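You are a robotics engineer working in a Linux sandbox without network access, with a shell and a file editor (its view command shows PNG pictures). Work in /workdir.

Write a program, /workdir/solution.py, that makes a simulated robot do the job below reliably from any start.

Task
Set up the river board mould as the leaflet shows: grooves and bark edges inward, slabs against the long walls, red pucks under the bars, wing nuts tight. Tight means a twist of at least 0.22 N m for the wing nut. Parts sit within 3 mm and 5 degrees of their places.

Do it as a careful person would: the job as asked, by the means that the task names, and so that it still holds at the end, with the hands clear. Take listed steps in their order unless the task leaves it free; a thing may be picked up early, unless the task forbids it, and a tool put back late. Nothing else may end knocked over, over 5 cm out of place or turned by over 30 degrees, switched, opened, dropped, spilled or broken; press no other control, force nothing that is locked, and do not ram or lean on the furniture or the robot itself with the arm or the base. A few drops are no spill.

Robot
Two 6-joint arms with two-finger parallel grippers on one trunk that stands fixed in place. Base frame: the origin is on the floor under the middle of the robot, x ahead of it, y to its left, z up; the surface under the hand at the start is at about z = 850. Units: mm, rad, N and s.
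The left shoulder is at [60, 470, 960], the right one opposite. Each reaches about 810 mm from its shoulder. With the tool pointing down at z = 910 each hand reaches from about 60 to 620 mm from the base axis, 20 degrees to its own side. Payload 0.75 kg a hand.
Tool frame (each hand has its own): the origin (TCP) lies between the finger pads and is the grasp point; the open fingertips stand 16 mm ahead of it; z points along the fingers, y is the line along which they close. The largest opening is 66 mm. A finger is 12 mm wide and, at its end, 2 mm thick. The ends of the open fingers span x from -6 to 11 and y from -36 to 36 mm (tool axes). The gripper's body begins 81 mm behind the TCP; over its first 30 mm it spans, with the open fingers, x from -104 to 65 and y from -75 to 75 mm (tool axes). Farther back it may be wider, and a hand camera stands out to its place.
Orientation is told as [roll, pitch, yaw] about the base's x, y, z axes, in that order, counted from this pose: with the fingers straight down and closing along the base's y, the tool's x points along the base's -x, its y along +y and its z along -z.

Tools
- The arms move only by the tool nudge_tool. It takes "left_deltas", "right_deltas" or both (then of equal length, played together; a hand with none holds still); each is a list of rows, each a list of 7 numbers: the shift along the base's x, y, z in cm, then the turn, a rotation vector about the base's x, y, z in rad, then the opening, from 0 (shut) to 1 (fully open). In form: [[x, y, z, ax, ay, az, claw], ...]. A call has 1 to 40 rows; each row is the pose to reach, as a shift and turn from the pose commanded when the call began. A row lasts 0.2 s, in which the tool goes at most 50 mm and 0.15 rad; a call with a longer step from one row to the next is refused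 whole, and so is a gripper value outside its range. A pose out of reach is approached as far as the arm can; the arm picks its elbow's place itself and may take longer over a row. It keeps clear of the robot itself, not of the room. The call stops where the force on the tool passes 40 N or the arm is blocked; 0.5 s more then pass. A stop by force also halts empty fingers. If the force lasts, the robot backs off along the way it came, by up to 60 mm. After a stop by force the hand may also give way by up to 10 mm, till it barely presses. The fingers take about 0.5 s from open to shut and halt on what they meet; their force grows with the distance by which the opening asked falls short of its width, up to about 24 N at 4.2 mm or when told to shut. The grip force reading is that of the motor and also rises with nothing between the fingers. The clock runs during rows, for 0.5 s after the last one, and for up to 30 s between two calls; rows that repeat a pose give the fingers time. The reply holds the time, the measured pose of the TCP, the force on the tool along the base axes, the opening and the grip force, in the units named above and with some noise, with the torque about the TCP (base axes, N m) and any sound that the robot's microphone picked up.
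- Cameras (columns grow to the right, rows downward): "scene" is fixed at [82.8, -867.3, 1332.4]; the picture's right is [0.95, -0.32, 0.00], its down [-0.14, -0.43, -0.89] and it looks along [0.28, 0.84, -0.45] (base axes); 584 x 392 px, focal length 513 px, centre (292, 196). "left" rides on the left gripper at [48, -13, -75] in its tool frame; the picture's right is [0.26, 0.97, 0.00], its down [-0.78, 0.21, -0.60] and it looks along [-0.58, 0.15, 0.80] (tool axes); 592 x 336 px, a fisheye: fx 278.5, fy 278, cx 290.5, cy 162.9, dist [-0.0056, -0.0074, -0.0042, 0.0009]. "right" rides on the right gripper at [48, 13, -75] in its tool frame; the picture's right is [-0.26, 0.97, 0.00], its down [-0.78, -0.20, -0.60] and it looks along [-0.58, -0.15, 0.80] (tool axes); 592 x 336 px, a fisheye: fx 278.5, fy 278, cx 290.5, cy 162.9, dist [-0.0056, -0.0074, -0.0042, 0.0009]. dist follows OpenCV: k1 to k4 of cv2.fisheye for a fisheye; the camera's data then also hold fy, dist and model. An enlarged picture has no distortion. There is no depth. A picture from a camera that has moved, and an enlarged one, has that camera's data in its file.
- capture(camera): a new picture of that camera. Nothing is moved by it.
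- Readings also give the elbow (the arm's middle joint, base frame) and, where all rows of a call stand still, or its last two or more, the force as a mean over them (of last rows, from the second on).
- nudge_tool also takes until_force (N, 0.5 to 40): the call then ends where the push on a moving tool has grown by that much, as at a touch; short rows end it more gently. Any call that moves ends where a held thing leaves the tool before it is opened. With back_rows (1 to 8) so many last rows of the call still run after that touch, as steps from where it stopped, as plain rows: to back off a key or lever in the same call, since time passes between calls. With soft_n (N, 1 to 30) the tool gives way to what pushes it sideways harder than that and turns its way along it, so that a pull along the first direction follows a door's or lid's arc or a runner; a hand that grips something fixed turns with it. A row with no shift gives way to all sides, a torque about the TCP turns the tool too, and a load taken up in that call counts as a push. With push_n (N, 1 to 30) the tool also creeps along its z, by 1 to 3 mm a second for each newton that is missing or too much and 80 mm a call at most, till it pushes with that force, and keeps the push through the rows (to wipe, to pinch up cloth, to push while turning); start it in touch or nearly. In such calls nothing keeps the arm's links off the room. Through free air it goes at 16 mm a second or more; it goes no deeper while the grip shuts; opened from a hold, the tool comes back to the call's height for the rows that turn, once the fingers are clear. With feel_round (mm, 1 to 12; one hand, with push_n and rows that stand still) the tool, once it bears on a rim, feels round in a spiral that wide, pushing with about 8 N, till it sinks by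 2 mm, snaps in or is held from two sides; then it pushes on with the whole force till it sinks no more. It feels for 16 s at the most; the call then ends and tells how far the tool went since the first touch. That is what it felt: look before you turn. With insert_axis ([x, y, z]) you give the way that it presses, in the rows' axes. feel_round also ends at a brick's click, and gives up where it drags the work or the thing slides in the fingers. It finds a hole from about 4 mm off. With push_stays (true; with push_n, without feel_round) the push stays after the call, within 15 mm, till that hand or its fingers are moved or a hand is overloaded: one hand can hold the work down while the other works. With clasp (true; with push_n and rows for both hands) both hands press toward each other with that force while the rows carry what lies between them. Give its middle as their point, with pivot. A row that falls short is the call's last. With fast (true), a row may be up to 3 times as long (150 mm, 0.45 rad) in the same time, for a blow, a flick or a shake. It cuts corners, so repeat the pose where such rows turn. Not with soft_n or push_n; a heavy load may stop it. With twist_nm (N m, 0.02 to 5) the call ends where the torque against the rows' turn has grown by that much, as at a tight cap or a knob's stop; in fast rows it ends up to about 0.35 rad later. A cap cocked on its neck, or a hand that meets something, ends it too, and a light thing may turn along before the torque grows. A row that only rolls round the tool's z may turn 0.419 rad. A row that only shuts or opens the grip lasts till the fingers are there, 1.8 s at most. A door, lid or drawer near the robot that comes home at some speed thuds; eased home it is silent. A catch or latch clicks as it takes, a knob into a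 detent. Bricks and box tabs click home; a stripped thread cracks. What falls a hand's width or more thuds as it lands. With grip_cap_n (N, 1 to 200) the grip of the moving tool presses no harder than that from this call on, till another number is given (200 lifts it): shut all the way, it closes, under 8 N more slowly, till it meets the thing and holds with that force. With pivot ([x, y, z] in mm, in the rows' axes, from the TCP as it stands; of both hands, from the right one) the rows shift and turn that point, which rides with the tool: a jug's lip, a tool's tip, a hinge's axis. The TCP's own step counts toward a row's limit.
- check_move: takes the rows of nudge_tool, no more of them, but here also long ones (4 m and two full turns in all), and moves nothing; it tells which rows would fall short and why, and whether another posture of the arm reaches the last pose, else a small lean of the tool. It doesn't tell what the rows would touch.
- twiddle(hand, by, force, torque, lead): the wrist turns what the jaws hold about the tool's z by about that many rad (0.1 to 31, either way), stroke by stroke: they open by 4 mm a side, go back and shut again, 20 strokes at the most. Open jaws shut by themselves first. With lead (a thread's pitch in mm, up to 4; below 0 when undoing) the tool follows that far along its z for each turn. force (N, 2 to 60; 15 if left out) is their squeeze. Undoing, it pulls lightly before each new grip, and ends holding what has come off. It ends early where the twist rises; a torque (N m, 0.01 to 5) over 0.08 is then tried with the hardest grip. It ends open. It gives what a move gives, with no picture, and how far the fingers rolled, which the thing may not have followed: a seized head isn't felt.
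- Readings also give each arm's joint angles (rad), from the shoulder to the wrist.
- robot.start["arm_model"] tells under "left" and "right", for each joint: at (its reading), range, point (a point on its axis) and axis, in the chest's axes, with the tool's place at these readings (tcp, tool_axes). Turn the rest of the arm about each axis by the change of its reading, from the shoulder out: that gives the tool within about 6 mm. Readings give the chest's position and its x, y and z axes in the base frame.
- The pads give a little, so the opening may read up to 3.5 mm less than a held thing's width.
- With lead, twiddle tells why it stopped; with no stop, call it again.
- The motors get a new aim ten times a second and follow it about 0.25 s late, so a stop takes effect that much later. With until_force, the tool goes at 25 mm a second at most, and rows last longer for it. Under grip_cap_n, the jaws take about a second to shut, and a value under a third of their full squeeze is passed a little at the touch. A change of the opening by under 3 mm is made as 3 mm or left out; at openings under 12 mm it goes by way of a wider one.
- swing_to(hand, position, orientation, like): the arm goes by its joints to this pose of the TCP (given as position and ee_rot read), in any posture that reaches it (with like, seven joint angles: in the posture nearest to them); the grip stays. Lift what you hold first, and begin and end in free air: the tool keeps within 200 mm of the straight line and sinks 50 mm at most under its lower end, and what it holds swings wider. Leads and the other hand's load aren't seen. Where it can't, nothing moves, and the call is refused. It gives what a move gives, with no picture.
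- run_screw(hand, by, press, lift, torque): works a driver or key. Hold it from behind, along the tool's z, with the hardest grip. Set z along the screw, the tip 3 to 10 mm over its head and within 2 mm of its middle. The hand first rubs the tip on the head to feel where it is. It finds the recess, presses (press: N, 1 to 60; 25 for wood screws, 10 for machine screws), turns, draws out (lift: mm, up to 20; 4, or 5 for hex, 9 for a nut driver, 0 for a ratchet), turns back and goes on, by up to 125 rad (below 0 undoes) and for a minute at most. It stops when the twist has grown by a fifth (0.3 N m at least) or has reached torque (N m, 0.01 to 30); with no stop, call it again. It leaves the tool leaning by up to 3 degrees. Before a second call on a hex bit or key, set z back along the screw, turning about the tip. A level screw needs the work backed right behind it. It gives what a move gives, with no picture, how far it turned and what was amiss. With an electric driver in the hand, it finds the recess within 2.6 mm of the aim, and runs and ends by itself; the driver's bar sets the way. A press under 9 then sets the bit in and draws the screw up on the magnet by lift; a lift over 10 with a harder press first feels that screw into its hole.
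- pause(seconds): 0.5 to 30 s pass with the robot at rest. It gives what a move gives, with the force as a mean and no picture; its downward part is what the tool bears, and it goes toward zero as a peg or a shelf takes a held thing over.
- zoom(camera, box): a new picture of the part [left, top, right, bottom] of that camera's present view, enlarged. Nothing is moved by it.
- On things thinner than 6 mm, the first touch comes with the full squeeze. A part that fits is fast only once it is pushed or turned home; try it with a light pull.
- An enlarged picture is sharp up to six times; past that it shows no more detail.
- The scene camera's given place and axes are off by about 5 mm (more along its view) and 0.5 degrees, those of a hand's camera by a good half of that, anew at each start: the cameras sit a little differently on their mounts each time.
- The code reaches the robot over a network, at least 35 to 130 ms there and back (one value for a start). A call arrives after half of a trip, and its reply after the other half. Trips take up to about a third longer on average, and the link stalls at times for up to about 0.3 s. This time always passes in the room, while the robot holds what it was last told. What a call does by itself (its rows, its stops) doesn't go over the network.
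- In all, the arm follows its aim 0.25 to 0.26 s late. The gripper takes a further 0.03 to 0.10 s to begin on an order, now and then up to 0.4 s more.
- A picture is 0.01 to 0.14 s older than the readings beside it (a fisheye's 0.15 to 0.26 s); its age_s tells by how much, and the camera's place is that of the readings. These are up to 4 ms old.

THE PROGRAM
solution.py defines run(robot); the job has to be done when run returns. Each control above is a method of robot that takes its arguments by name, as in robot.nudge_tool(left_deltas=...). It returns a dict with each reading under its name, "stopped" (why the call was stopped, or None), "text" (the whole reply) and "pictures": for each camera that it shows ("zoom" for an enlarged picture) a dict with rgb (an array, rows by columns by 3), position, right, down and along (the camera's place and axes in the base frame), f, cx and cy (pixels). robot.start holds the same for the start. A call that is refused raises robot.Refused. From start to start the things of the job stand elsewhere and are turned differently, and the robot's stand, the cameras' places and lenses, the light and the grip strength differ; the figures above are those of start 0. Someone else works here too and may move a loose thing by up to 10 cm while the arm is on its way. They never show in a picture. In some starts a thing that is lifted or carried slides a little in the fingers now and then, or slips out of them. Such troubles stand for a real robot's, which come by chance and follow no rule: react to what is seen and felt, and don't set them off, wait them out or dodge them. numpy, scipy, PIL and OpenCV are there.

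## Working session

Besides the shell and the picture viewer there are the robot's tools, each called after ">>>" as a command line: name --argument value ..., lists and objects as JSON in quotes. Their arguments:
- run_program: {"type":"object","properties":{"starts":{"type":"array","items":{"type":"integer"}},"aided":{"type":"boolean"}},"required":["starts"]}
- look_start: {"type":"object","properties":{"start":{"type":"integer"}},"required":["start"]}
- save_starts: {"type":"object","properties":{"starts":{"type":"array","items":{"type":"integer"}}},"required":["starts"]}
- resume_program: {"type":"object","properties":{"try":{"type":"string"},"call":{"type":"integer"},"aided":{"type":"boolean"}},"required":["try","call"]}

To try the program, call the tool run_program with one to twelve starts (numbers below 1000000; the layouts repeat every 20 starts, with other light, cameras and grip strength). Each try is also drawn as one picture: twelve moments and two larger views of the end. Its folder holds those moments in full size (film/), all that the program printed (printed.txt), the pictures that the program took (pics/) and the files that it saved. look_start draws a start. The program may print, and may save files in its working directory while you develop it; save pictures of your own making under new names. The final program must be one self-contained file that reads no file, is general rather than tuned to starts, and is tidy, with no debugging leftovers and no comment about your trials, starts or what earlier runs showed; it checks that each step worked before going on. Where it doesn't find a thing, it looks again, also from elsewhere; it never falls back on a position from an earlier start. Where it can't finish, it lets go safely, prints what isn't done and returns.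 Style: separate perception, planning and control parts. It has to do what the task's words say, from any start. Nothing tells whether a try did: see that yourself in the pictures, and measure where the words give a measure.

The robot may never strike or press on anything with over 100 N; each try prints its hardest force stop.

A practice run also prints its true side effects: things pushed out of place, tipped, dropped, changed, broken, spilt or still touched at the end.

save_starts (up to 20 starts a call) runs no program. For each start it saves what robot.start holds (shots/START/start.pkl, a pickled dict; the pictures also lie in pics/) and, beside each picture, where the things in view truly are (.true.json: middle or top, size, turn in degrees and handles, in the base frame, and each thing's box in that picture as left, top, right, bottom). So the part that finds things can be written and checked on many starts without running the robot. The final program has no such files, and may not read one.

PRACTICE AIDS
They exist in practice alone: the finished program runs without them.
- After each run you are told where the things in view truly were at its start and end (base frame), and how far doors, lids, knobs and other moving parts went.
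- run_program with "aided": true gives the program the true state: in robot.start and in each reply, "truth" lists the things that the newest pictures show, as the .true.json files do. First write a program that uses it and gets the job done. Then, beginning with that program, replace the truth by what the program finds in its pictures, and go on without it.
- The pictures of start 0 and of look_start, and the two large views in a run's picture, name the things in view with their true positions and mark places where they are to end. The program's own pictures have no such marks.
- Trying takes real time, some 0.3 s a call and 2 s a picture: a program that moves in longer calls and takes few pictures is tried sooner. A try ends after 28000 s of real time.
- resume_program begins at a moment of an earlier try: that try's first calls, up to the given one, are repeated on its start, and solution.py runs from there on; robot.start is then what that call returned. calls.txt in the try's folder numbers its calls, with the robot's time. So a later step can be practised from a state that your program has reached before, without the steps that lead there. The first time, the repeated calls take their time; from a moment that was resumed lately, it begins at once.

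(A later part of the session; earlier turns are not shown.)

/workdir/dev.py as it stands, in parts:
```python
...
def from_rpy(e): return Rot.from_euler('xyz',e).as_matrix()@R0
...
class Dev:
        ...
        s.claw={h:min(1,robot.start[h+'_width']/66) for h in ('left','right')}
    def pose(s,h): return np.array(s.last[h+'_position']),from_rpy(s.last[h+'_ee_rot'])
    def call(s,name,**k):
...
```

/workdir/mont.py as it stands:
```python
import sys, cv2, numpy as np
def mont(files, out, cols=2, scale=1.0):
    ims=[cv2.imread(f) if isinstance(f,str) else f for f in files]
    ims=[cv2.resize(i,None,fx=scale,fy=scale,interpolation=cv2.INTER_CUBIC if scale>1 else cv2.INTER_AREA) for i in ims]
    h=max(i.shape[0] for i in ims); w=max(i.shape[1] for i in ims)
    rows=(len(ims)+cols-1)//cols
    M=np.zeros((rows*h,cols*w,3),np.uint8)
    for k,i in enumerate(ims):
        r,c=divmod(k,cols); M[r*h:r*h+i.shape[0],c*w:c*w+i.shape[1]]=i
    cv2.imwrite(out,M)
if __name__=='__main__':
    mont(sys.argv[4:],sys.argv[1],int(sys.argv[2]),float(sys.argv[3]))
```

>>> run_program --starts '[0]'

```text
start 0: the program ran to its end; ended at 169 s after 126 calls; force stops 0; side effects: none; picture: runs/006_start0/film.png
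truly, at the start (base frame, mm): long mould wall middle [527.0, 10.0, 882.0], turned -96.0 degrees; end wall middle [379.0, 487.0, 882.0], turned -62.0 degrees; clamp bar middle [390.0, -199.0, 870.0], turned -96.0 degrees; long mould wall middle [586.0, 4.0, 882.0], turned 84.0 degrees; end wall middle [566.0, 546.0, 876.0], turned -59.0 degrees; clamp bar middle [384.0, -259.0, 870.0], turned -96.0 degrees; walnut slab middle [455.0, 250.0, 874.0], turned 174.0 degrees; ash slab middle [465.0, 341.0, 874.0], turned 174.0 degrees; pressure puck middle [283.0, -309.0, 869.0], turned -96.0 degrees; wide washer middle [278.0, -361.0, 871.0], turned -96.0 degrees; pressure puck middle [353.0, -316.0, 869.0], turned -96.0 degrees; wide washer middle [347.0, -368.0, 871.0], turned -96.0 degrees; pressure puck middle [433.0, -328.0, 869.0], turned 84.0 degrees; wide washer middle [417.0, -375.0, 871.0], turned -96.0 degrees; pressure puck middle [546.0, -366.0, 869.0], turned -24.0 degrees; wide washer middle [487.0, -383.0, 871.0], turned -96.0 degrees
truly, at the end (base frame, mm): long mould wall middle [527.0, 10.0, 882.0], turned -96.0 degrees; end wall middle [379.0, 487.0, 882.0], turned -62.0 degrees; clamp bar middle [390.0, -199.0, 870.0], turned -96.0 degrees; long mould wall middle [586.0, 4.0, 882.0], turned 84.0 degrees; end wall middle [566.0, 546.0, 876.0], turned -59.0 degrees; clamp bar middle [384.0, -259.0, 870.0], turned -96.0 degrees; walnut slab middle [455.0, 250.0, 874.0], turned 174.0 degrees; ash slab middle [465.0, 341.0, 874.0], turned 174.0 degrees; pressure puck middle [283.0, -309.0, 869.0], turned -96.0 degrees; wide washer middle [278.0, -361.0, 871.0], turned -96.0 degrees; pressure puck middle [353.0, -316.0, 869.0], turned -96.0 degrees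; wide washer middle [347.0, -368.0, 871.0], turned -96.0 degrees; pressure puck middle [433.0, -328.0, 869.0], turned 84.0 degrees; wide washer middle [417.0, -375.0, 871.0], turned -96.0 degrees; pressure puck middle [546.0, -366.0, 869.0], turned -24.0 degrees; wide washer middle [487.0, -383.0, 871.0], turned -96.0 degrees
```

```bash
cd /workdir; rm -f tmp/a.png tmp/b.png; F=($(ls runs/006_start0/pics/*zoom.png)); echo ${#F[@]}; python3 mont.py tmp/a.png 2 1.3 ${F[@]:0:4};  python3 mont.py tmp/b.png 3 0.8 ${F[4]} ${F[8]} ${F[10]} ${F[14]} ${F[18]} ${F[24]}
```

```text
66
```

View /workdir/tmp/a.png

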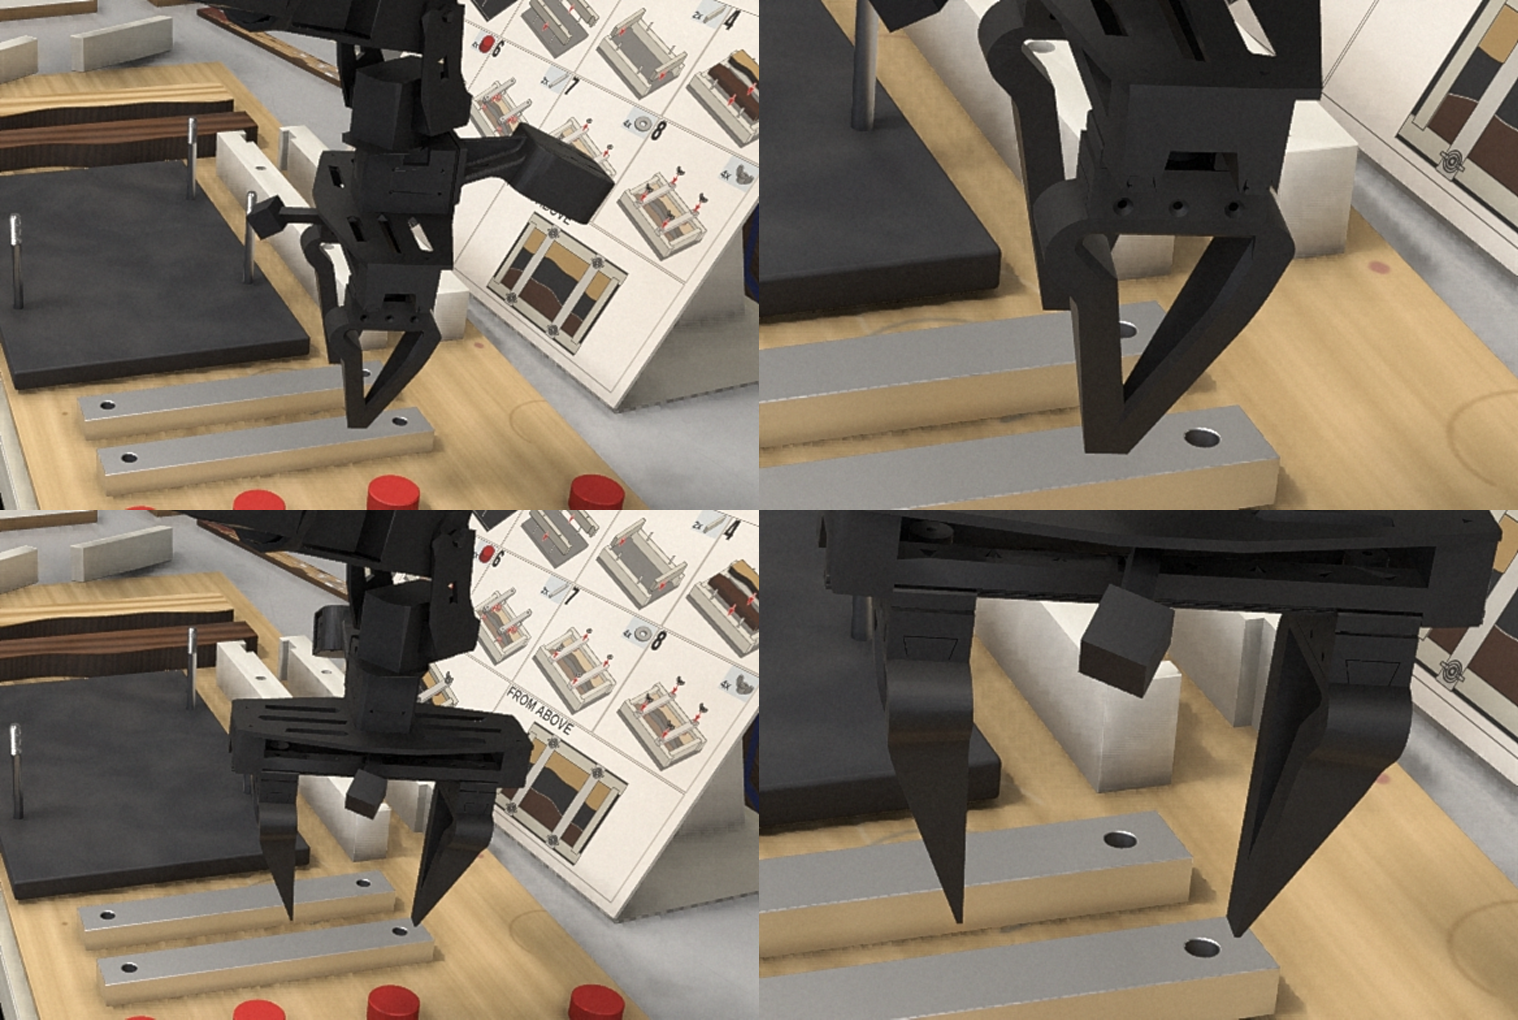

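View /workdir/tmp/b.png

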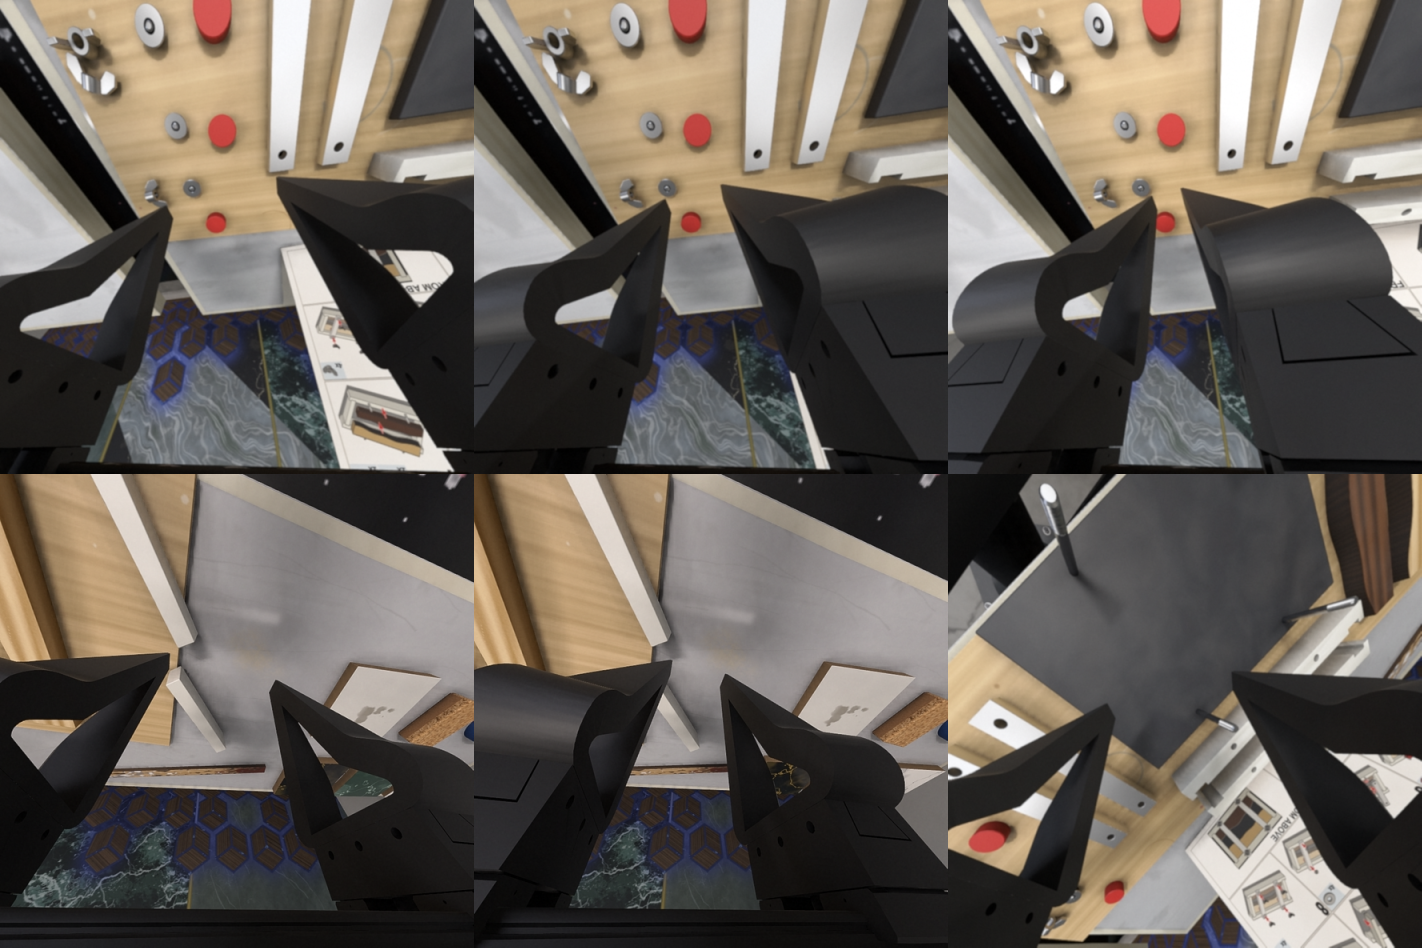

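```bash
mkdir -p /workdir/src; cd /workdir/src; cat > a_geometry.py <<'E'
import itertools

import cv2
import numpy as np
from scipy.spatial import ConvexHull
from scipy.spatial.transform import Rotation

# ======================================================================================
# Geometry: poses are 4 x 4 matrices, lengths are mm, angles are rad
# ======================================================================================

EX, EY, EZ = np.eye(3)
TOOL_DOWN = np.diag([-1.0, 1.0, -1.0])
DEG = np.pi / 180


def norm(v):
    return float(np.linalg.norm(v))


def unit(v):
    v = np.asarray(v, float)
    return v / np.maximum(np.linalg.norm(v, axis=-1, keepdims=True), 1e-12)


def wrap(angle, period=2 * np.pi):
    return (angle + period / 2) % period - period / 2


def rot(vector):
    return cv2.Rodrigues(np.asarray(vector, float))[0]


def rot_z(angle):
    return rot([0.0, 0.0, angle])


def rotvec(R):
    return Rotation.from_matrix(R).as_rotvec()


def rot_between(a, b):
    """The smallest rotation that takes direction a to direction b."""
    axis = np.cross(a, b)
    return rot(unit(axis) * np.arctan2(norm(axis), np.dot(a, b)))


def angle_between(a, b):
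    return float(np.arctan2(norm(np.cross(a, b)), np.dot(a, b)))


def pose(position=(0, 0, 0), R=None):
    T = np.eye(4)
    T[:3, 3] = position
    if R is not None:
        T[:3, :3] = R
    return T


def inv(T):
    return pose(-T[:3, :3].T @ T[:3, 3], T[:3, :3].T)


def apply(T, points):
    return np.asarray(points, float) @ T[:3, :3].T + T[:3, 3]


def shifted(T, shift):
    return pose(T[:3, 3] + shift, T[:3, :3])


def turned(T, R, pivot):
    return pose(R @ (T[:3, 3] - pivot) + pivot, R @ T[:3, :3])


def stepped(T, step):
    """T moved by a step: a shift of its origin and a turn about it, in base axes."""
    return pose(T[:3, 3] + step[:3], rot(step[3:]) @ T[:3, :3])


def step_between(A, B):
    return np.r_[B[:3, 3] - A[:3, 3], rotvec(B[:3, :3] @ A[:3, :3].T)]


def blend(A, B, share):
    return stepped(A, step_between(A, B) * share)


def heading(direction):
    return float(np.arctan2(direction[1], direction[0]))


def level(angle):
    return np.array([np.cos(angle), np.sin(angle), 0.0])
E
cat > b_shapes.py <<'E'
from a_geometry import *
# ======================================================================================
# Shapes: the edges that a camera can see, and convex solids that hide what lies behind
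# ======================================================================================


class Solid:
    """A convex solid, held as planes (normals . x <= offsets) and as corners."""

    def __init__(self, corners):
        hull = ConvexHull(corners)
        planes = hull.equations
        _, first = np.unique(np.round(planes, 2) + 0.0, axis=0, return_index=True)
        self.normals, self.offsets = planes[first, :3], -planes[first, 3]
        self.corners = np.asarray(corners, float)[hull.vertices]
        self.centre = self.corners.mean(0)
        self.radius = np.linalg.norm(self.corners - self.centre, axis=1).max()

    def hides(self, eye, points, margin):
        """Which points lie behind the solid, grown by margin, as seen from eye."""
        rays = points - eye
        length = np.linalg.norm(rays, axis=1)
        along = np.clip(rays @ (self.centre - eye) / length ** 2, 0, 1)
        miss = np.linalg.norm(eye + along[:, None] * rays - self.centre, axis=1)
        near = np.flatnonzero(miss < self.radius + abs(margin))
        hidden = np.zeros(len(points), bool)
        if len(near):
            rate = rays[near] @ self.normals.T
            room = self.offsets + margin - self.normals @ eye
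            at = room / np.where(np.abs(rate) < 1e-9, 1e-9, rate)
            enter = np.where(rate < 0, at, 0).max(1)
            leave = np.where(rate >= 0, at, np.inf).min(1)
            hidden[near] = (enter < leave) & (enter < 1)
        return hidden

    def distance(self, points):
        """A lower bound of each point's distance from the solid, negative inside."""
        return (points @ self.normals.T - self.offsets).max(-1)


def box_corners(x, y, z):
    return np.array(list(itertools.product(x, y, z)), float)


def circle(radius, count, centre=(0, 0)):
    angles = (np.arange(count) + 0.5) * 2 * np.pi / count
    return np.c_[np.cos(angles), np.sin(angles)] * radius + centre


def extruded(outline, z0, z1):
    return np.vstack([np.c_[outline, np.full(len(outline), z)] for z in (z0, z1)])


class Shape:
    """Edges are sampled: each sample has a point, a tangent, the normals of its two faces
    and the look of the material that it bounds."""

    def __init__(self, spacing):
        self.spacing = spacing
        self.samples = np.zeros((0, 13))
        self.shafts = []
        self.solids = []

    def _add(self, points, tangents, face, other, look):
        columns = [np.broadcast_to(c, points.shape) for c in (points, tangents, face, other)]
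        self.samples = np.vstack([self.samples, np.c_[np.hstack(columns), np.full(len(points), look)]])

    def line(self, a, b, face, other, look, count=None):
        a, b = np.asarray(a, float), np.asarray(b, float)
        count = count or max(2, round(norm(b - a) / self.spacing))
        share = (np.arange(count) + 0.5) / count
        self._add(a + share[:, None] * (b - a), unit(b - a), face, other, look)

    def rim(self, centre, radius, up, look, hole=False, count=28):
        """A round edge on a flat face whose normal is up (1 or -1) times z."""
        radial = np.c_[circle(1, count), np.zeros(count)]
        self._add(centre + radius * radial, np.cross(EZ, radial), up * EZ, -radial if hole else radial, look)

    def shaft(self, centre, radius, z0, z1, look):
        self.shafts.append((np.asarray(centre, float), radius, z0, z1, look))

    def cylinder(self, centre, radius, z0, z1):
        self.solids.append(Solid(extruded(circle(radius, 14, centre), z0, z1)))

    def prism(self, outline, z0, z1, look, frame=np.eye(4), skip=(), faces=(1, -1), uprights=True):
        """The edges of an anticlockwise outline, drawn out from z0 to z1."""
        R, outline = frame[:3, :3], np.asarray(outline, float)
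        sides = np.roll(outline, -1, 0) - outline
        outward = unit(np.c_[sides[:, 1], -sides[:, 0], np.zeros(len(sides))])
        for i, a in enumerate(outline):
            if i in skip:
                continue
            for up in faces:
                ends = apply(frame, [[*p, z1 if up > 0 else z0] for p in (a, a + sides[i])])
                self.line(*ends, R @ EZ * up, R @ outward[i], look)
            if uprights and np.cross(outward[i - 1], outward[i])[2] > 0.5:
                self.line(*apply(frame, [[*a, z0], [*a, z1]]), R @ outward[i - 1], R @ outward[i], look)

    def seen_from(self, eye):
        """Points, tangents, outward directions, looks and outline flags of the edges facing eye."""
        points, tangents, face, other = (self.samples[:, i:i + 3] for i in (0, 3, 6, 9))
        sight = unit(eye - points)
        a, b = (face * sight).sum(1), (other * sight).sum(1)
        swap = (a <= 0.05)[:, None]
        inner, outer = np.where(swap, other, face), np.where(swap, face, other)
        outward = outer - inner * (outer * inner).sum(1, keepdims=True)
        facing = np.maximum(a, b) > 0.1
        parts = [np.c_[points, tangents, outward, self.samples[:, 12], np.minimum(a, b) <= 0.05][facing]]
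        for centre, radius, z0, z1, look in self.shafts:
            towards = eye[:2] - centre
            if norm(towards) < 2 * radius:
                continue
            count = max(3, round((z1 - z0) / min(self.spacing, 2.0)))
            heights = z0 + (np.arange(count) + 0.5) / count * (z1 - z0)
            for side in (-1, 1):
                radial = level(heading(towards) + side * np.arccos(radius / norm(towards)))
                parts.append(np.c_[np.tile(centre + radius * radial[:2], (count, 1)), heights,
                                   np.tile([*EZ, *radial, look, 1], (count, 1))])
        return np.vstack(parts)

    @property
    def corners(self):
        return np.vstack([solid.corners for solid in self.solids])


def rectangle(length, width):
    return np.array([[-1, -1], [1, -1], [1, 1], [-1, 1]]) * [length / 2, width / 2]
E
cat > c_parts.py <<'E'
from b_shapes import *
# ======================================================================================
# The kit. In the mould's frame the origin is the middle of the plate's top, x runs along
# the long walls and y points away from the robot. A part's origin is the middle of its foot.
# ======================================================================================

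ANY, DARK, WHITE, METAL, RED, HOLE = range(6)

PLATE = (344.0, 208.0, 12.0)
STUD_X, STUD_Y, STUD_TOP, STUD_RADIUS = 80.0, 87.5, 76.0, 4.0
STUDS = [np.array([x, y, STUD_TOP]) for y in (-STUD_Y, STUD_Y) for x in (-STUD_X, STUD_X)]
LONG_WALL = (340.0, 25.0, 40.0)
GROOVE = (139.5, 160.5, 7.0)
END_WALL = (162.0, 20.0, 40.0)
BAR = (210.0, 28.0, 16.0)
PUCK_RADIUS, PUCK_HEIGHT = 15.0, 15.0
WASHER_RADIUS, WASHER_HEIGHT = 12.0, 2.0


def plate_shape(size=PLATE, top=STUD_TOP, sx=STUD_X, sy=STUD_Y, radius=STUD_RADIUS, face=3.0, inset=0.3):
    shape = Shape(5.0)
    length, width, height = size
    shape.prism(rectangle(length, width), -height, -inset, DARK, uprights=False)
    shape.solids.append(Solid(extruded(rectangle(length, width), -height, -inset)))
    for x, y in itertools.product((-sx, sx), (-sy, sy)):
        shape.shaft((x, y), radius, 10, top - 20, ANY)
        shape.shaft((x, y), radius, top - 18, top - 1.5, METAL)
        shape.rim((x, y, top), face, 1, ANY, count=20)
        shape.cylinder((x, y), radius, 0, top - 1)
    return shape


def long_wall_shape(size=LONG_WALL, groove=GROOVE, hole=4.5, sx=STUD_X):
    """The grooves are on the +y side."""
    shape = Shape(4.0)
    (x, y), height, (a, b, depth) = (size[0] / 2, size[1] / 2), size[2], groove
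    shape.prism([(-x, -y), (x, -y), (x, y), (b, y), (b, y - depth), (a, y - depth), (a, y),
                 (-a, y), (-a, y - depth), (-b, y - depth), (-b, y), (-x, y)], 0, height, WHITE)
    for side in (-1, 1):
        shape.rim((side * sx, 0, height), hole, 1, HOLE, hole=True, count=20)
    for xs, ys in (((-x, x), (-y, y - depth)), ((-a, a), (0, y)), ((b, x), (0, y)), ((-x, -b), (0, y))):
        shape.solids.append(Solid(box_corners(xs, ys, (0, height))))
    return shape


def block_shape(size, look):
    shape = Shape(3.0)
    shape.prism(rectangle(*size[:2]), 0, size[2], look)
    shape.solids.append(Solid(extruded(rectangle(*size[:2]), 0, size[2])))
    return shape


def bar_shape(size=BAR, hole=5.0, sy=STUD_Y):
    shape = block_shape(size, METAL)
    for side in (-1, 1):
        shape.rim((side * sy, 0, size[2]), hole, 1, HOLE, hole=True, count=20)
    return shape


def disc_shape(radius, height, look, bore=None):
    shape = Shape(2.0)
    shape.rim((0, 0, height), radius, 1, look, count=40)
    shape.rim((0, 0, 0), radius, -1, look, count=40)
    if bore:
        shape.rim((0, 0, height), bore, 1, HOLE, hole=True, count=20)
    else:
        shape.shaft((0, 0), radius, 0, height, look)
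    shape.cylinder((0, 0), radius, 0, height)
    return shape
E
cat > d_vision.py <<'E'
from c_parts import *
# ======================================================================================
# Perception 1: fitting shapes to the edges in pictures
# ======================================================================================


class Frame:
    """Something with a pose that a fit may change: a camera or a body."""

    def __init__(self, T):
        self.T = np.array(T, float)


class Body(Frame):
    def __init__(self, name, shape, T, margin=-0.3):
        super().__init__(T)
        self.name, self.shape, self.margin = name, shape, margin

    @property
    def at(self):
        return self.T[:3, 3]


class View:
    """An undistorted picture. Its screens are the robot's own bodies that may stand in the way."""

    def __init__(self, picture, camera, screens=()):
        self.camera, self.screens = camera, list(screens)
        self.image = cv2.GaussianBlur(picture['rgb'].astype(np.float32), (0, 0), 0.7)
        self.focal, self.centre = picture['f'], np.array([picture['cx'], picture['cy']]) - 0.5
        self.size = np.array(self.image.shape[1::-1])

    @property
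    def eye(self):
        return self.camera.T[:3, 3]

    def project(self, points):
        """Pixels and depths of points in the base frame."""
        local = (points - self.eye) @ self.camera.T[:3, :3]
        return local[..., :2] / np.maximum(local[..., 2:], 1e-3) * self.focal + self.centre, local[..., 2]

    def rays(self, pixels):
        flat = (np.asarray(pixels, float) - self.centre) / self.focal
        return np.concatenate([flat, np.ones_like(flat[..., :1])], -1) @ self.camera.T[:3, :3].T

    def on_level(self, pixels, z):
        rays = self.rays(pixels)
        return self.eye + rays * (z - self.eye[2]) / np.minimum(rays[..., 2:], -1e-3)

    def shows(self, points, border=3):
        pixels, depth = self.project(points)
        return (depth > 15) & ((pixels > border) & (pixels < self.size - 1 - border)).all(-1)

    def hidden(self, points, bodies=()):
        hidden = np.zeros(len(points), bool)
        for body in [*bodies, *self.screens]:
            back = inv(body.T)
            eye, local = apply(back, self.eye), apply(back, points)
            for solid in body.shape.solids:
                hidden |= solid.hides(eye, local, body.margin)
        return hidden

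    def colours(self, pixels):
        pixels = np.asarray(pixels, np.float32)
        return cv2.remap(self.image, pixels[..., 0], pixels[..., 1], cv2.INTER_LINEAR,
                         borderMode=cv2.BORDER_REPLICATE)


def warmth(rgb):
    """About 0 for grey and white things and 0.2 or more for the wooden board."""
    return (rgb[..., 0] - rgb[..., 2]) / (rgb[..., 0] + rgb[..., 2] + 20)


def redness(rgb):
    return (rgb[..., 0] - rgb[..., 1]) / (rgb[..., 0] + rgb[..., 1] + 20)


def plausibility(looks, outline, inside, outside):
    """How well the colours on the two sides of each candidate edge suit the material."""
    def ramp(value, low, high):
        return np.clip((value - low) / (high - low), 0.15, 1)

    contrast = np.log((inside.mean(-1) + 8) / (outside.mean(-1) + 8))
    grey = ramp(-warmth(inside), -0.22, -0.12)
    rules = {DARK: np.where(outline, ramp(-contrast, -0.1, 0.3), 0.15) * grey,
             WHITE: grey * ramp(inside.mean(-1), 35, 70),
             METAL: np.maximum(grey, 0.5),
             RED: ramp(redness(inside), 0.15, 0.3) * np.where(outline, ramp(-redness(outside), -0.4, -0.2), 0.4),
             HOLE: grey * ramp(contrast, -0.3, 0.1)}
    result = np.ones(inside.shape[:-1])
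    for look, value in rules.items():
        result = np.where(looks == look, value, result)
    return result


class Edges:
    """The visible edge samples of some bodies in one view, and the picture's edges near them."""

    CANDIDATES = 5

    def __init__(self, view, bodies, others=(), gap=5.0):
        self.view, self.bodies = view, list(bodies)
        rows = [self._facing(view, body, index, gap) for index, body in enumerate(self.bodies)]
        rows = np.vstack(rows)
        world = self._world(rows[:, 0].astype(int), rows[:, 1:4])
        rows = rows[~view.hidden(world, {*self.bodies, *others})] if len(rows) else rows
        self.owner, self.local = rows[:, 0].astype(int), rows[:, 1:4]
        self.pixels, self.normals = rows[:, 4:6], rows[:, 6:8]
        self.looks, self.outline = rows[:, 8], rows[:, 9] > 0.5

    @staticmethod
    def _facing(view, body, index, gap):
        seen = body.shape.seen_from(apply(inv(body.T), view.eye))
        seen = seen[view.shows(apply(body.T, seen[:, :3]))]
        pixels, ahead, out = (view.project(apply(body.T, seen[:, :3] + 0.1 * step))[0]
                              for step in (0, seen[:, 3:6], seen[:, 6:9]))
        normals = unit((ahead - pixels)[:, ::-1] * [1, -1])
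        normals *= np.where((normals * (out - pixels)).sum(1) < 0, -1, 1)[:, None]
        cells = np.c_[np.round(pixels / gap), np.round(normals * 1.3)]
        keep = np.sort(np.unique(cells, axis=0, return_index=True)[1])
        return np.c_[np.full(len(seen), index), seen[:, :3], pixels, normals, seen[:, 9:]][keep]

    def _world(self, owner, local):
        poses = np.array([body.T for body in self.bodies])[owner]
        return np.einsum('nij,nj->ni', poses[:, :3, :3], local) + poses[:, :3, 3]

    def __len__(self):
        return len(self.owner)

    @property
    def points(self):
        return self._world(self.owner, self.local)

    def search(self, reach):
        """Find the candidate edges within reach pixels along each sample's normal."""
        offsets = np.arange(-int(reach) - 3, int(reach) + 4)
        along = self.normals[:, ::-1] * [1, -1]
        lines = self.pixels[:, None] + offsets[:, None] * self.normals[:, None]
        strips = np.sqrt([self.view.colours(lines + side * along[:, None]) + 10 for side in (-2, 0, 2)])
        profile = strips.mean(0)
        across = np.linalg.norm(profile[:, 2:] - profile[:, :-2], axis=-1)
        slant = np.linalg.norm(strips[2] - strips[0], axis=-1)[:, 1:-1] / 2
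        low, mid, high = across[:, 1:-3], across[:, 2:-2], across[:, 3:-1]
        colours = profile ** 2 - 10
        strength = mid ** 2 / (mid ** 2 + 0.5 ** 2) * mid ** 2 / (mid ** 2 + 4 * slant[:, 2:-2] ** 2 + 1e-6)
        strength *= (mid >= low) & (mid > high)
        strength *= plausibility(self.looks[:, None], self.outline[:, None], colours[:, :-6], colours[:, 6:])
        place = offsets[3:-3] + 0.5 * (low - high) / np.minimum(low - 2 * mid + high, -1e-6)
        best = np.argsort(-strength, 1)[:, :self.CANDIDATES]
        self.strength = np.take_along_axis(strength, best, 1)
        self.found = np.where(self.strength > 0, np.take_along_axis(place, best, 1), 0)

    def linearised(self, frames):
        """Each sample's present offset along its normal, and its rates against the frames' steps."""
        view, points = self.view, self.points
        pixels, depth = view.project(points)
        flat = (pixels - view.centre) / view.focal
        push = np.c_[self.normals, -(self.normals * flat).sum(1)] @ view.camera.T[:3, :3].T
        push *= (view.focal / depth)[:, None]
        rates = np.zeros((len(self), 6 * len(frames)))
        for i, frame in enumerate(frames):
            if frame is view.camera:
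                sign = -np.ones(len(self))
            elif frame in self.bodies:
                sign = self.owner == self.bodies.index(frame)
            else:
                continue
            rates[:, 6 * i:6 * i + 6] = np.c_[push, np.cross(points - frame.T[:3, 3], push)] * sign[:, None]
        return ((pixels - self.pixels) * self.normals).sum(1), rates

    def matched(self, offsets, width):
        """The best candidate's distance from each sample, and its weight."""
        misses = self.found - offsets[:, None]
        weights = self.strength / (1 + (misses / width) ** 2) ** 2
        best = weights.argmax(1)[:, None]
        return np.take_along_axis(misses, best, 1)[:, 0], np.take_along_axis(weights, best, 1)[:, 0]


def spread(shift, turn):
    """A covariance of steps, from the standard deviations of shift (mm) and turn (degrees)."""
    return np.diag(np.r_[np.broadcast_to(shift, 3), np.broadcast_to(turn, 3) * DEG] ** 2)


def moved_spread(covariance, origin, new_origin):
    """The covariance of the same steps when they are told about another origin."""
    lever = np.eye(6)
    lever[:3, 3:] = np.cross(np.eye(3), np.asarray(new_origin) - origin).T
    return lever @ covariance @ lever.T


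class Fit:
    """Moves the free frames, each within its covariance, until the bodies' edges lie on the
    edges in the views. The other bodies only hide things."""

    def __init__(self, views, bodies, free, others=(), gap=5.0):
        self.views, self.bodies, self.others, self.gap = views, list(bodies), list(others), gap
        self.frames = list(free)
        self.priors = [frame.T.copy() for frame in self.frames]
        self.covariance = np.zeros((6 * len(free),) * 2)
        for i, frame in enumerate(self.frames):
            self.covariance[6 * i:6 * i + 6, 6 * i:6 * i + 6] = free[frame]
        self.stiffness = np.linalg.inv(self.covariance)
        self.edges = []

    def _sample(self, reach=None):
        self.edges = [e for e in (Edges(v, self.bodies, self.others, self.gap) for v in self.views) if len(e)]
        for edges in self.edges:
            rates = edges.linearised(self.frames)[1]
            expected = np.sqrt(np.einsum('ij,jk,ik->i', rates, self.covariance, rates))
            edges.search(reach or np.clip(2.5 * np.percentile(expected, 80), 6, 70))

    def _strayed(self):
        return np.concatenate([step_between(T, frame.T) for T, frame in zip(self.priors, self.frames)])

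    def _move(self, steps):
        for frame, step in zip(self.frames, steps.reshape(-1, 6)):
            frame.T = stepped(frame.T, step)

    def hunt(self, tries=700):
        """A wide search by annealed random steps, for starts that are many pixels off."""
        self._sample()
        if not self.edges:
            return self
        rates = np.vstack([e.linearised(self.frames)[1] for e in self.edges])
        found, strength = (np.vstack([getattr(e, name) for e in self.edges]) for name in ('found', 'strength'))
        random = np.random.default_rng(0)
        some = random.permutation(len(rates))[:400]
        rates, found, strength = rates[some], found[some], strength[some]
        grid, strayed = np.arange(-80, 81), self._strayed()
        steps = random.multivariate_normal(-strayed, self.covariance, 2 * tries)
        steps[0] = 0
        scatter = np.median(np.std(steps @ rates.T, 0))
        for width in np.geomspace(max(scatter / 3, 1.6), 1.5, 7):
            table = (strength[..., None] / (1 + ((grid - found[..., None]) / width) ** 2)).max(1)
            table -= table[:, 60:101].mean(1, keepdims=True) * 0.5
            at = np.clip(np.rint(steps @ rates.T).astype(int) + 80, 0, 160)
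            cost = np.einsum('ij,jk,ik->i', steps + strayed, self.stiffness, steps + strayed)
            scores = table[np.arange(len(rates)), at].mean(1) - 0.002 * cost
            elite = steps[np.argsort(-scores)[:tries // 16]]
            jitter = np.linalg.inv(self.stiffness * 2 + rates.T @ rates / len(rates) * (3 / width ** 2))
            steps = np.vstack([elite, np.repeat(elite, 15, 0)
                               + random.multivariate_normal(np.zeros(len(jitter)), jitter, 15 * len(elite))])
        self._move(elite[0])
        return self

    def settle(self, widths=(3.0, 1.5, 1.0)):
        """Robust least squares on the nearest edges."""
        self.information = self.stiffness
        for width in widths:
            self._sample(max(4, 2.5 * width))
            for _ in range(5):
                self.information, pull = self.stiffness.copy(), -self.stiffness @ self._strayed()
                for edges in self.edges:
                    offsets, rates = edges.linearised(self.frames)
                    misses, weights = edges.matched(offsets, width)
                    weights = weights / (2 * width) ** 2
                    self.information += rates.T @ (rates * weights[:, None])
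                    pull += rates.T @ (weights * misses)
                self._move(np.linalg.solve(self.information, pull))
        return self

    def uncertainty(self, frame):
        i = 6 * self.frames.index(frame)
        return np.linalg.inv(self.information)[i:i + 6, i:i + 6]

    def support(self, body=None):
        """The share of the visible samples that found their edge, and their number."""
        hits = [e.matched(e.linearised([])[0], 1.5)[1][[body in (None, e.bodies[i]) for i in e.owner]]
                for e in self.edges]
        hits = np.concatenate(hits) if hits else np.zeros(0)
        return (float(np.minimum(hits / 0.5, 1).mean()) if len(hits) else 0.0), len(hits)
E
cd /workdir; cat > viz.py <<'E'
import sys; sys.path.insert(0,'/workdir/src')
from d_vision import *
from mont import mont
def draw(view,bodies,others=(),label=None,scale=1):
    im=np.clip(view.image[:,:,::-1],0,255).astype(np.uint8).copy()
    im=cv2.resize(im,None,fx=scale,fy=scale,interpolation=cv2.INTER_CUBIC)
    e=Edges(view,bodies,others)
    if len(e):
        e.search(4); m,w=e.matched(np.zeros(len(e)),1.5)
        for u,ww in zip(e.pixels,w):
            cv2.circle(im,tuple(np.rint(((u+0.5)*scale-0.5)*16).astype(int).tolist()),14,(0,255,0) if ww>0.3 else (255,0,255),-1,cv2.LINE_AA,4)
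    if label: cv2.putText(im,str(label),(5,20),0,0.6,(0,255,255),2)
    return im
def cam_pose(p):
    R=np.c_[p['right'],p['down'],p['along']]; U,_,V=np.linalg.svd(R)
    return pose(p['position'],U@V)
E
cat > tmp/f1.py <<'E'
import sys; sys.path.insert(0,'/workdir')
from viz import *
import pickle,time
st,log=pickle.load(open('runs/006_start0/log.pkl','rb'))
M=pose([377.8,25.7,874],rot_z(-96*DEG))
def at(x,y,yaw,z=862): return pose([x,y,z],rot_z(yaw*DEG))
B=[Body('plate',plate_shape(),M),Body('w1',long_wall_shape(),at(527,10,-96)),Body('w2',long_wall_shape(),at(586.4,3.8,84)),
 Body('b1',bar_shape(),at(390,-199,-6)),Body('b2',bar_shape(),at(384,-259,-6))]
for x,y in ((283,-309),(353,-316),(433,-328),(546,-366)): B.append(Body('p',disc_shape(15,15,RED),at(x,y,0)))
def fingers(T,w):
    s=Shape(1)
    for sg in (-1,1):
        s.solids.append(Solid(np.array([[x,sg*(y+w/2),z] for x,y,z in [(-6,0,17),(11,0,17),(-6,3,17),(11,3,17),(-42,0,-45),(22,0,-45),(-42,26,-45),(22,26,-45),(-42,0,-85),(22,0,-85),(-42,26,-85),(22,26,-85)]])))
    s.solids.append(Solid(box_corners((-45,20),(-75,75),(-120,-80))))
    return Body('f',s,T,2)
from dev import from_rpy
ims=[];out=[]
Z=[l for l in log if l[0]=='zoom'][24:]
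for l in Z:
    h=l[1]['camera']; r=l[2]; p=r['pictures']['zoom']
    T=pose(r[h+'_position'],from_rpy(r[h+'_ee_rot'])); C=cam_pose(p); cam=Frame(C)
    fb=fingers(T,r[h+'_width']); v=View(p,cam,[fb])
    t=time.time()
    for k,(s,a) in enumerate(((6,3.5),(3,1))):
        f=Fit([v],B,{cam:moved_spread(spread(s,a),T[:3,3],cam.T[:3,3])}).hunt()
        fb.T=cam.T@inv(C)@T
    f.settle(); fb.T=cam.T@inv(C)@T
    e=step_between(T,fb.T)
    print(h,np.round(f.support(),2),e[:3].round(1),(e[3:]/DEG).round(2),'tool',(T[:3,:3].T@e[3:]/DEG).round(2),np.sqrt(np.diag(f.uncertainty(cam)))[:3].round(2),round(time.time()-t,2))
    ims.append(draw(v,B,label=len(ims))); out.append((h,r,p,cam.T,f.support()))
mont(ims[:3]+ims[-3:],'tmp/a.png',3,1)
pickle.dump(out,open('tmp/cal0.pkl','wb'))
E
rm -f tmp/a.png; python3 tmp/f1.py
```

```text
Traceback (most recent call last):
  File "/workdir/tmp/f1.py", line 21, in <module>
    T=pose(r[h+'_position'],from_rpy(r[h+'_ee_rot'])); C=cam_pose(p); cam=Frame(C)
           ~^^^^^^^^^^^^^^^
KeyError: 'right_position'
```

View /workdir/tmp/a.png

```text
The path /workdir/tmp/a.png does not exist. Please provide a valid path.
```

```bash
cd /workdir; python3 - <<'E'
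import sys; sys.path.insert(0,'/workdir')
from viz import *
from dev import from_rpy
import pickle
np.set_printoptions(precision=4,suppress=True)
for s in (0,1,5,17):
    d=pickle.load(open(f'shots/{s}/start.pkl','rb'))
    for h in ('left','right'):
        T=pose(d[h+'_position'],from_rpy(d[h+'_ee_rot'])); m=inv(T)@cam_pose(d['pictures'][h]); print(s,h,m[:3,3],m[:3,:3].T.ravel(),[d['pictures'][h][k] for k in ('f','fy','cx','cy')])
E
python3 - <<'E'
s=open('/workdir/tmp/f1.py').read()
s=s.replace("Z=[l for l in log if l[0]=='zoom'][24:]","Z=[(l[0],l[1],{**log[i-1][2],**l[2]}) for i,l in enumerate(log) if l[0]=='zoom'][24:]")
open('/workdir/tmp/f1.py','w').write(s)
E
python3 tmp/f1.py
```

```text
0 left [ 47.9739 -12.7527 -74.7923] [ 0.2567  0.9665 -0.0002 -0.7764  0.2061 -0.5956 -0.5756  0.1531  0.8033] [278.5, 278.0, 290.5, 162.9]
0 right [ 48.0749  11.6757 -74.9441] [-0.2546  0.9671  0.0024 -0.7774 -0.2032 -0.5953 -0.5752 -0.1534  0.8035] [278.5, 278.0, 290.5, 162.9]
1 left [ 48.6739 -12.5528 -74.7868] [ 0.2551  0.9669  0.     -0.7758  0.2046 -0.5968 -0.5771  0.1522  0.8024] [278.5, 278.0, 290.5, 162.9]
1 right [ 47.4238  12.8274 -74.7883] [-0.2564  0.9666  0.0009 -0.7756 -0.2052 -0.597  -0.5768 -0.1538  0.8023] [278.5, 278.0, 290.5, 162.9]
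5 left [ 47.6947 -13.149  -74.6032] [ 0.2561  0.9666 -0.0002 -0.7751  0.2053 -0.5976 -0.5776  0.1532  0.8018] [278.5, 278.0, 290.5, 162.9]
5 right [ 48.8739  12.4528 -74.7848] [-0.2566  0.9665  0.0004 -0.7744 -0.2053 -0.5985 -0.5784 -0.1539  0.8011] [278.5, 278.0, 290.5, 162.9]
17 left [ 48.7745 -12.7547 -74.6417] [ 0.2567  0.9665 -0.0002 -0.7748  0.2056 -0.5978 -0.5777  0.1536  0.8017] [278.5, 278.0, 290.5, 162.9]
17 right [ 47.674   13.5769 -74.7708] [-0.2553  0.9669 -0.0015 -0.775  -0.2056 -0.5976 -0.5781 -0.1514  0.8018] [278.5, 278.0, 290.5, 162.9]
right [  0.68 660.  ] [ 5.3 -3.2 -8.7] [-2.09  1.08  1.41] tool [ 2.56  0.33 -0.91] [0.5  0.3  0.25] 0.21
right [7.20e-01 7.67e+02] [ 4.7 -2.9 -7.6] [-2.44  1.36 -0.31] tool [-2.26  1.46 -0.81] [0.85 0.5  0.43] 0.2
right [  0.75 616.  ] [ 5.1 -4.9 -7.9] [-2.29  0.47  0.62] tool [ 2.12  0.64 -0.99] [1.12 1.   0.58] 0.19
right [  0.73 553.  ] [ 7.2 -4.2 -8.1] [-2.47  1.03  0.84] tool [ 2.56  0.82 -0.82] [0.44 0.39 0.34] 0.21
right [  0.74 735.  ] [-0.9 -1.4 -7.6] [-1.87  1.34  1.  ] tool [-2.38  0.18 -0.78] [0.85 0.67 0.4 ] 0.21
right [  0.7 644. ] [ 1.9 -1.3 -8.3] [-2.25  0.51  0.2 ] tool [-0.45  2.15 -0.71] [0.95 0.54 0.47] 0.23
right [  0.71 634.  ] [ 7. -1. -5.] [-2.74  1.56  0.22] tool [ 2.05  2.24 -0.85] [1.17 1.05 0.8 ] 0.19
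right [  0.72 639.  ] [-0.4 -1.9 -5.5] [-1.89  1.46  0.88] tool [-2.26  0.95 -0.68] [0.71 0.61 0.44] 0.17
right [6.80e-01 7.86e+02] [ 9.8 -4.4 -3.8] [-2.94  0.72 -0.59] tool [ 2.84  0.87 -0.84] [0.9  0.71 0.93] 0.17
right [  0.78 646.  ] [ 4.1 -4.  -7.4] [-2.29  0.89 -0.06] tool [-1.51  1.84 -0.6 ] [0.82 0.73 0.58] 0.17
right [  0.75 418.  ] [ 3.4 -1.8 -7. ] [-1.97  0.91  1.08] tool [-0.32  2.23 -0.87] [0.6  0.54 0.39] 0.15
right [7.30e-01 7.68e+02] [ 2.7 -0.4 -6.8] [-1.92  1.02  1.46] tool [ 2.31  0.63 -1.08] [0.69 0.51 0.83] 0.17
right [7.00e-01 8.12e+02] [ 3.3  3.5 -3.5] [-1.52  1.75  1.59] tool [ 0.31  2.68 -0.78] [0.74 0.51 0.58] 0.17
right [7.30e-01 7.81e+02] [ 3.1  0.7 -6.2] [-2.    1.08  1.07] tool [ 0.46  2.32 -0.83] [0.74 0.59 0.38] 0.17
right [7.70e-01 8.27e+02] [-1.2 -1.2 -4. ] [-1.51  1.92  1.07] tool [-2.55  0.43 -0.66] [0.92 0.68 0.44] 0.18
right [6.50e-01 8.96e+02] [-1.5  6.2 -2.9] [-1.05  1.76  1.69] tool [-2.46  0.53 -0.83] [0.98 0.49 0.64] 0.19
right [6.70e-01 6.72e+02] [ 4.6  0.  -4.5] [-2.57  2.18  0.24] tool [-2.51  2.11 -0.82] [1.24 0.95 1.  ] 0.16
right [6.90e-01 9.31e+02] [ 2.1  3.1 -4.6] [-1.27  1.58  1.49] tool [-0.44  2.31 -0.89] [0.64 0.44 0.44] 0.17
right [7.30e-01 8.65e+02] [10.3 -8.3 -4.3] [-2.81  0.7  -0.7 ] tool [ 2.8  -0.83 -0.63] [0.82 0.68 1.05] 0.17
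right [7.50e-01 9.65e+02] [ 9.5 -7.2 -4.6] [-2.55  1.33 -0.53] tool [ 2.85 -0.1  -0.64] [0.97 0.6  0.67] 0.19
right [7.50e-01 7.95e+02] [ 3.5 -1.9 -7.4] [-2.52  0.52  0.18] tool [ 0.64  2.4  -0.7 ] [1.2  0.66 0.85] 0.17
right [  0.7 529. ] [ 6.4 -2.8 -7.1] [-2.35  1.07  0.57] tool [ 1.9   1.7  -0.71] [1.17 0.71 0.54] 0.14
left [  0.78 435.  ] [ 4.6 -0.9 -2.2] [ 4.76 -2.95 -5.53] tool [-2.34  1.34  7.39] [1.26 1.2  1.41] 0.14
left [7.50e-01 8.04e+02] [ 2.5 -0.2 -6.1] [ 3.99 -3.55 -5.37] tool [-2.72  1.02  6.99] [0.76 0.72 0.81] 0.17
left [ 0.38 34.  ] [ 6.2  5.9 -4.5] [ 3.75 -2.21 -6.78] tool [-0.79 -2.45  7.63] [3.05 2.71 3.12] 0.07
left [  0.71 434.  ] [8.5 2.1 2.1] [ 3.15 -2.37 -5.85] tool [-2.54 -0.41  6.56] [0.93 0.89 1.55] 0.15
left [  0.74 544.  ] [4.3 4.9 3.3] [ 4.28 -1.42 -5.19] tool [-2.74  2.12  5.94] [1.99 0.99 2.29] 0.16
left [  0.8 533. ] [ 0.2  2.9 -7.8] [ 3.49 -3.66 -5.58] tool [-1.11 -3.71  6.45] [0.97 0.53 0.47] 0.17
left [  0.84 396.  ] [5.1 2.5 3.8] [ 5.31 -1.4  -5.5 ] tool [-1.3  -1.61  7.49] [1.18 1.06 1.5 ] 0.13
left [  0.76 659.  ] [-1.8  0.7 -5.8] [ 3.62 -4.   -5.1 ] tool [-3.18 -0.29  6.7 ] [1.16 0.85 0.68] 0.15
left [  0.67 345.  ] [  1.7   3.7 -11.3] [ 3.84 -4.17 -5.77] tool [-4.47 -1.85  6.49] [1.48 1.64 1.99] 0.13
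left [6.40e-01 8.16e+02] [ 2.8 -0.7 -5.2] [ 3.99 -2.81 -5.9 ] tool [-0.1   3.05  7.02] [0.91 0.56 1.08] 0.19
left [  0.75 600.  ] [ 4.9  1.4 -4.6] [ 3.72 -2.82 -5.3 ] tool [-1.07  3.05  6.28] [1.33 0.91 1.  ] 0.14
left [  0.69 441.  ] [ 5.9  3.9 -4. ] [ 2.89 -2.99 -6.06] tool [-3.38 -1.32  6.39] [0.54 0.84 0.7 ] 0.18
left [7.60e-01 8.02e+02] [ 0.3  2.  -5.9] [ 4.1  -3.71 -5.27] tool [-2.94 -0.71  7.01] [1.21 0.67 0.82] 0.2
left [  0.7 534. ] [ 5.1  3.9 -6.8] [ 2.15 -4.01 -5.31] tool [-3.05  0.06  6.29] [0.83 0.98 0.71] 0.15
left [  0.8 585. ] [ 4.6  0.5 -3.1] [ 4.1  -3.38 -5.01] tool [-3.52  0.5   6.38] [0.8  0.7  0.56] 0.15
left [  0.68 331.  ] [ 7.   0.8 -0. ] [ 4.56 -3.29 -5.62] tool [-1.98 -2.96  7.11] [0.49 0.69 1.  ] 0.13
left [  0.65 418.  ] [ 5.7 -0.3 -3.4] [ 5.04 -3.36 -5.02] tool [-3.16  0.74  7.16] [1.6  1.64 2.38] 0.17
left [  0.32 101.  ] [-1.6  3.3  2.5] [ 5.27 -1.84 -4.84] tool [-3.99 -2.22  5.81] [3.2  2.87 2.87] 0.09
left [  0.65 576.  ] [ 1.3 -2.7 -5. ] [ 5.06 -2.98 -5.66] tool [-2.05  2.84  7.36] [0.83 0.68 0.79] 0.19
left [  0.69 624.  ] [ 2.4 -0.1 -8.6] [ 4.13 -3.45 -5.69] tool [-1.7   2.32  7.28] [1.17 0.72 0.73] 0.18
```

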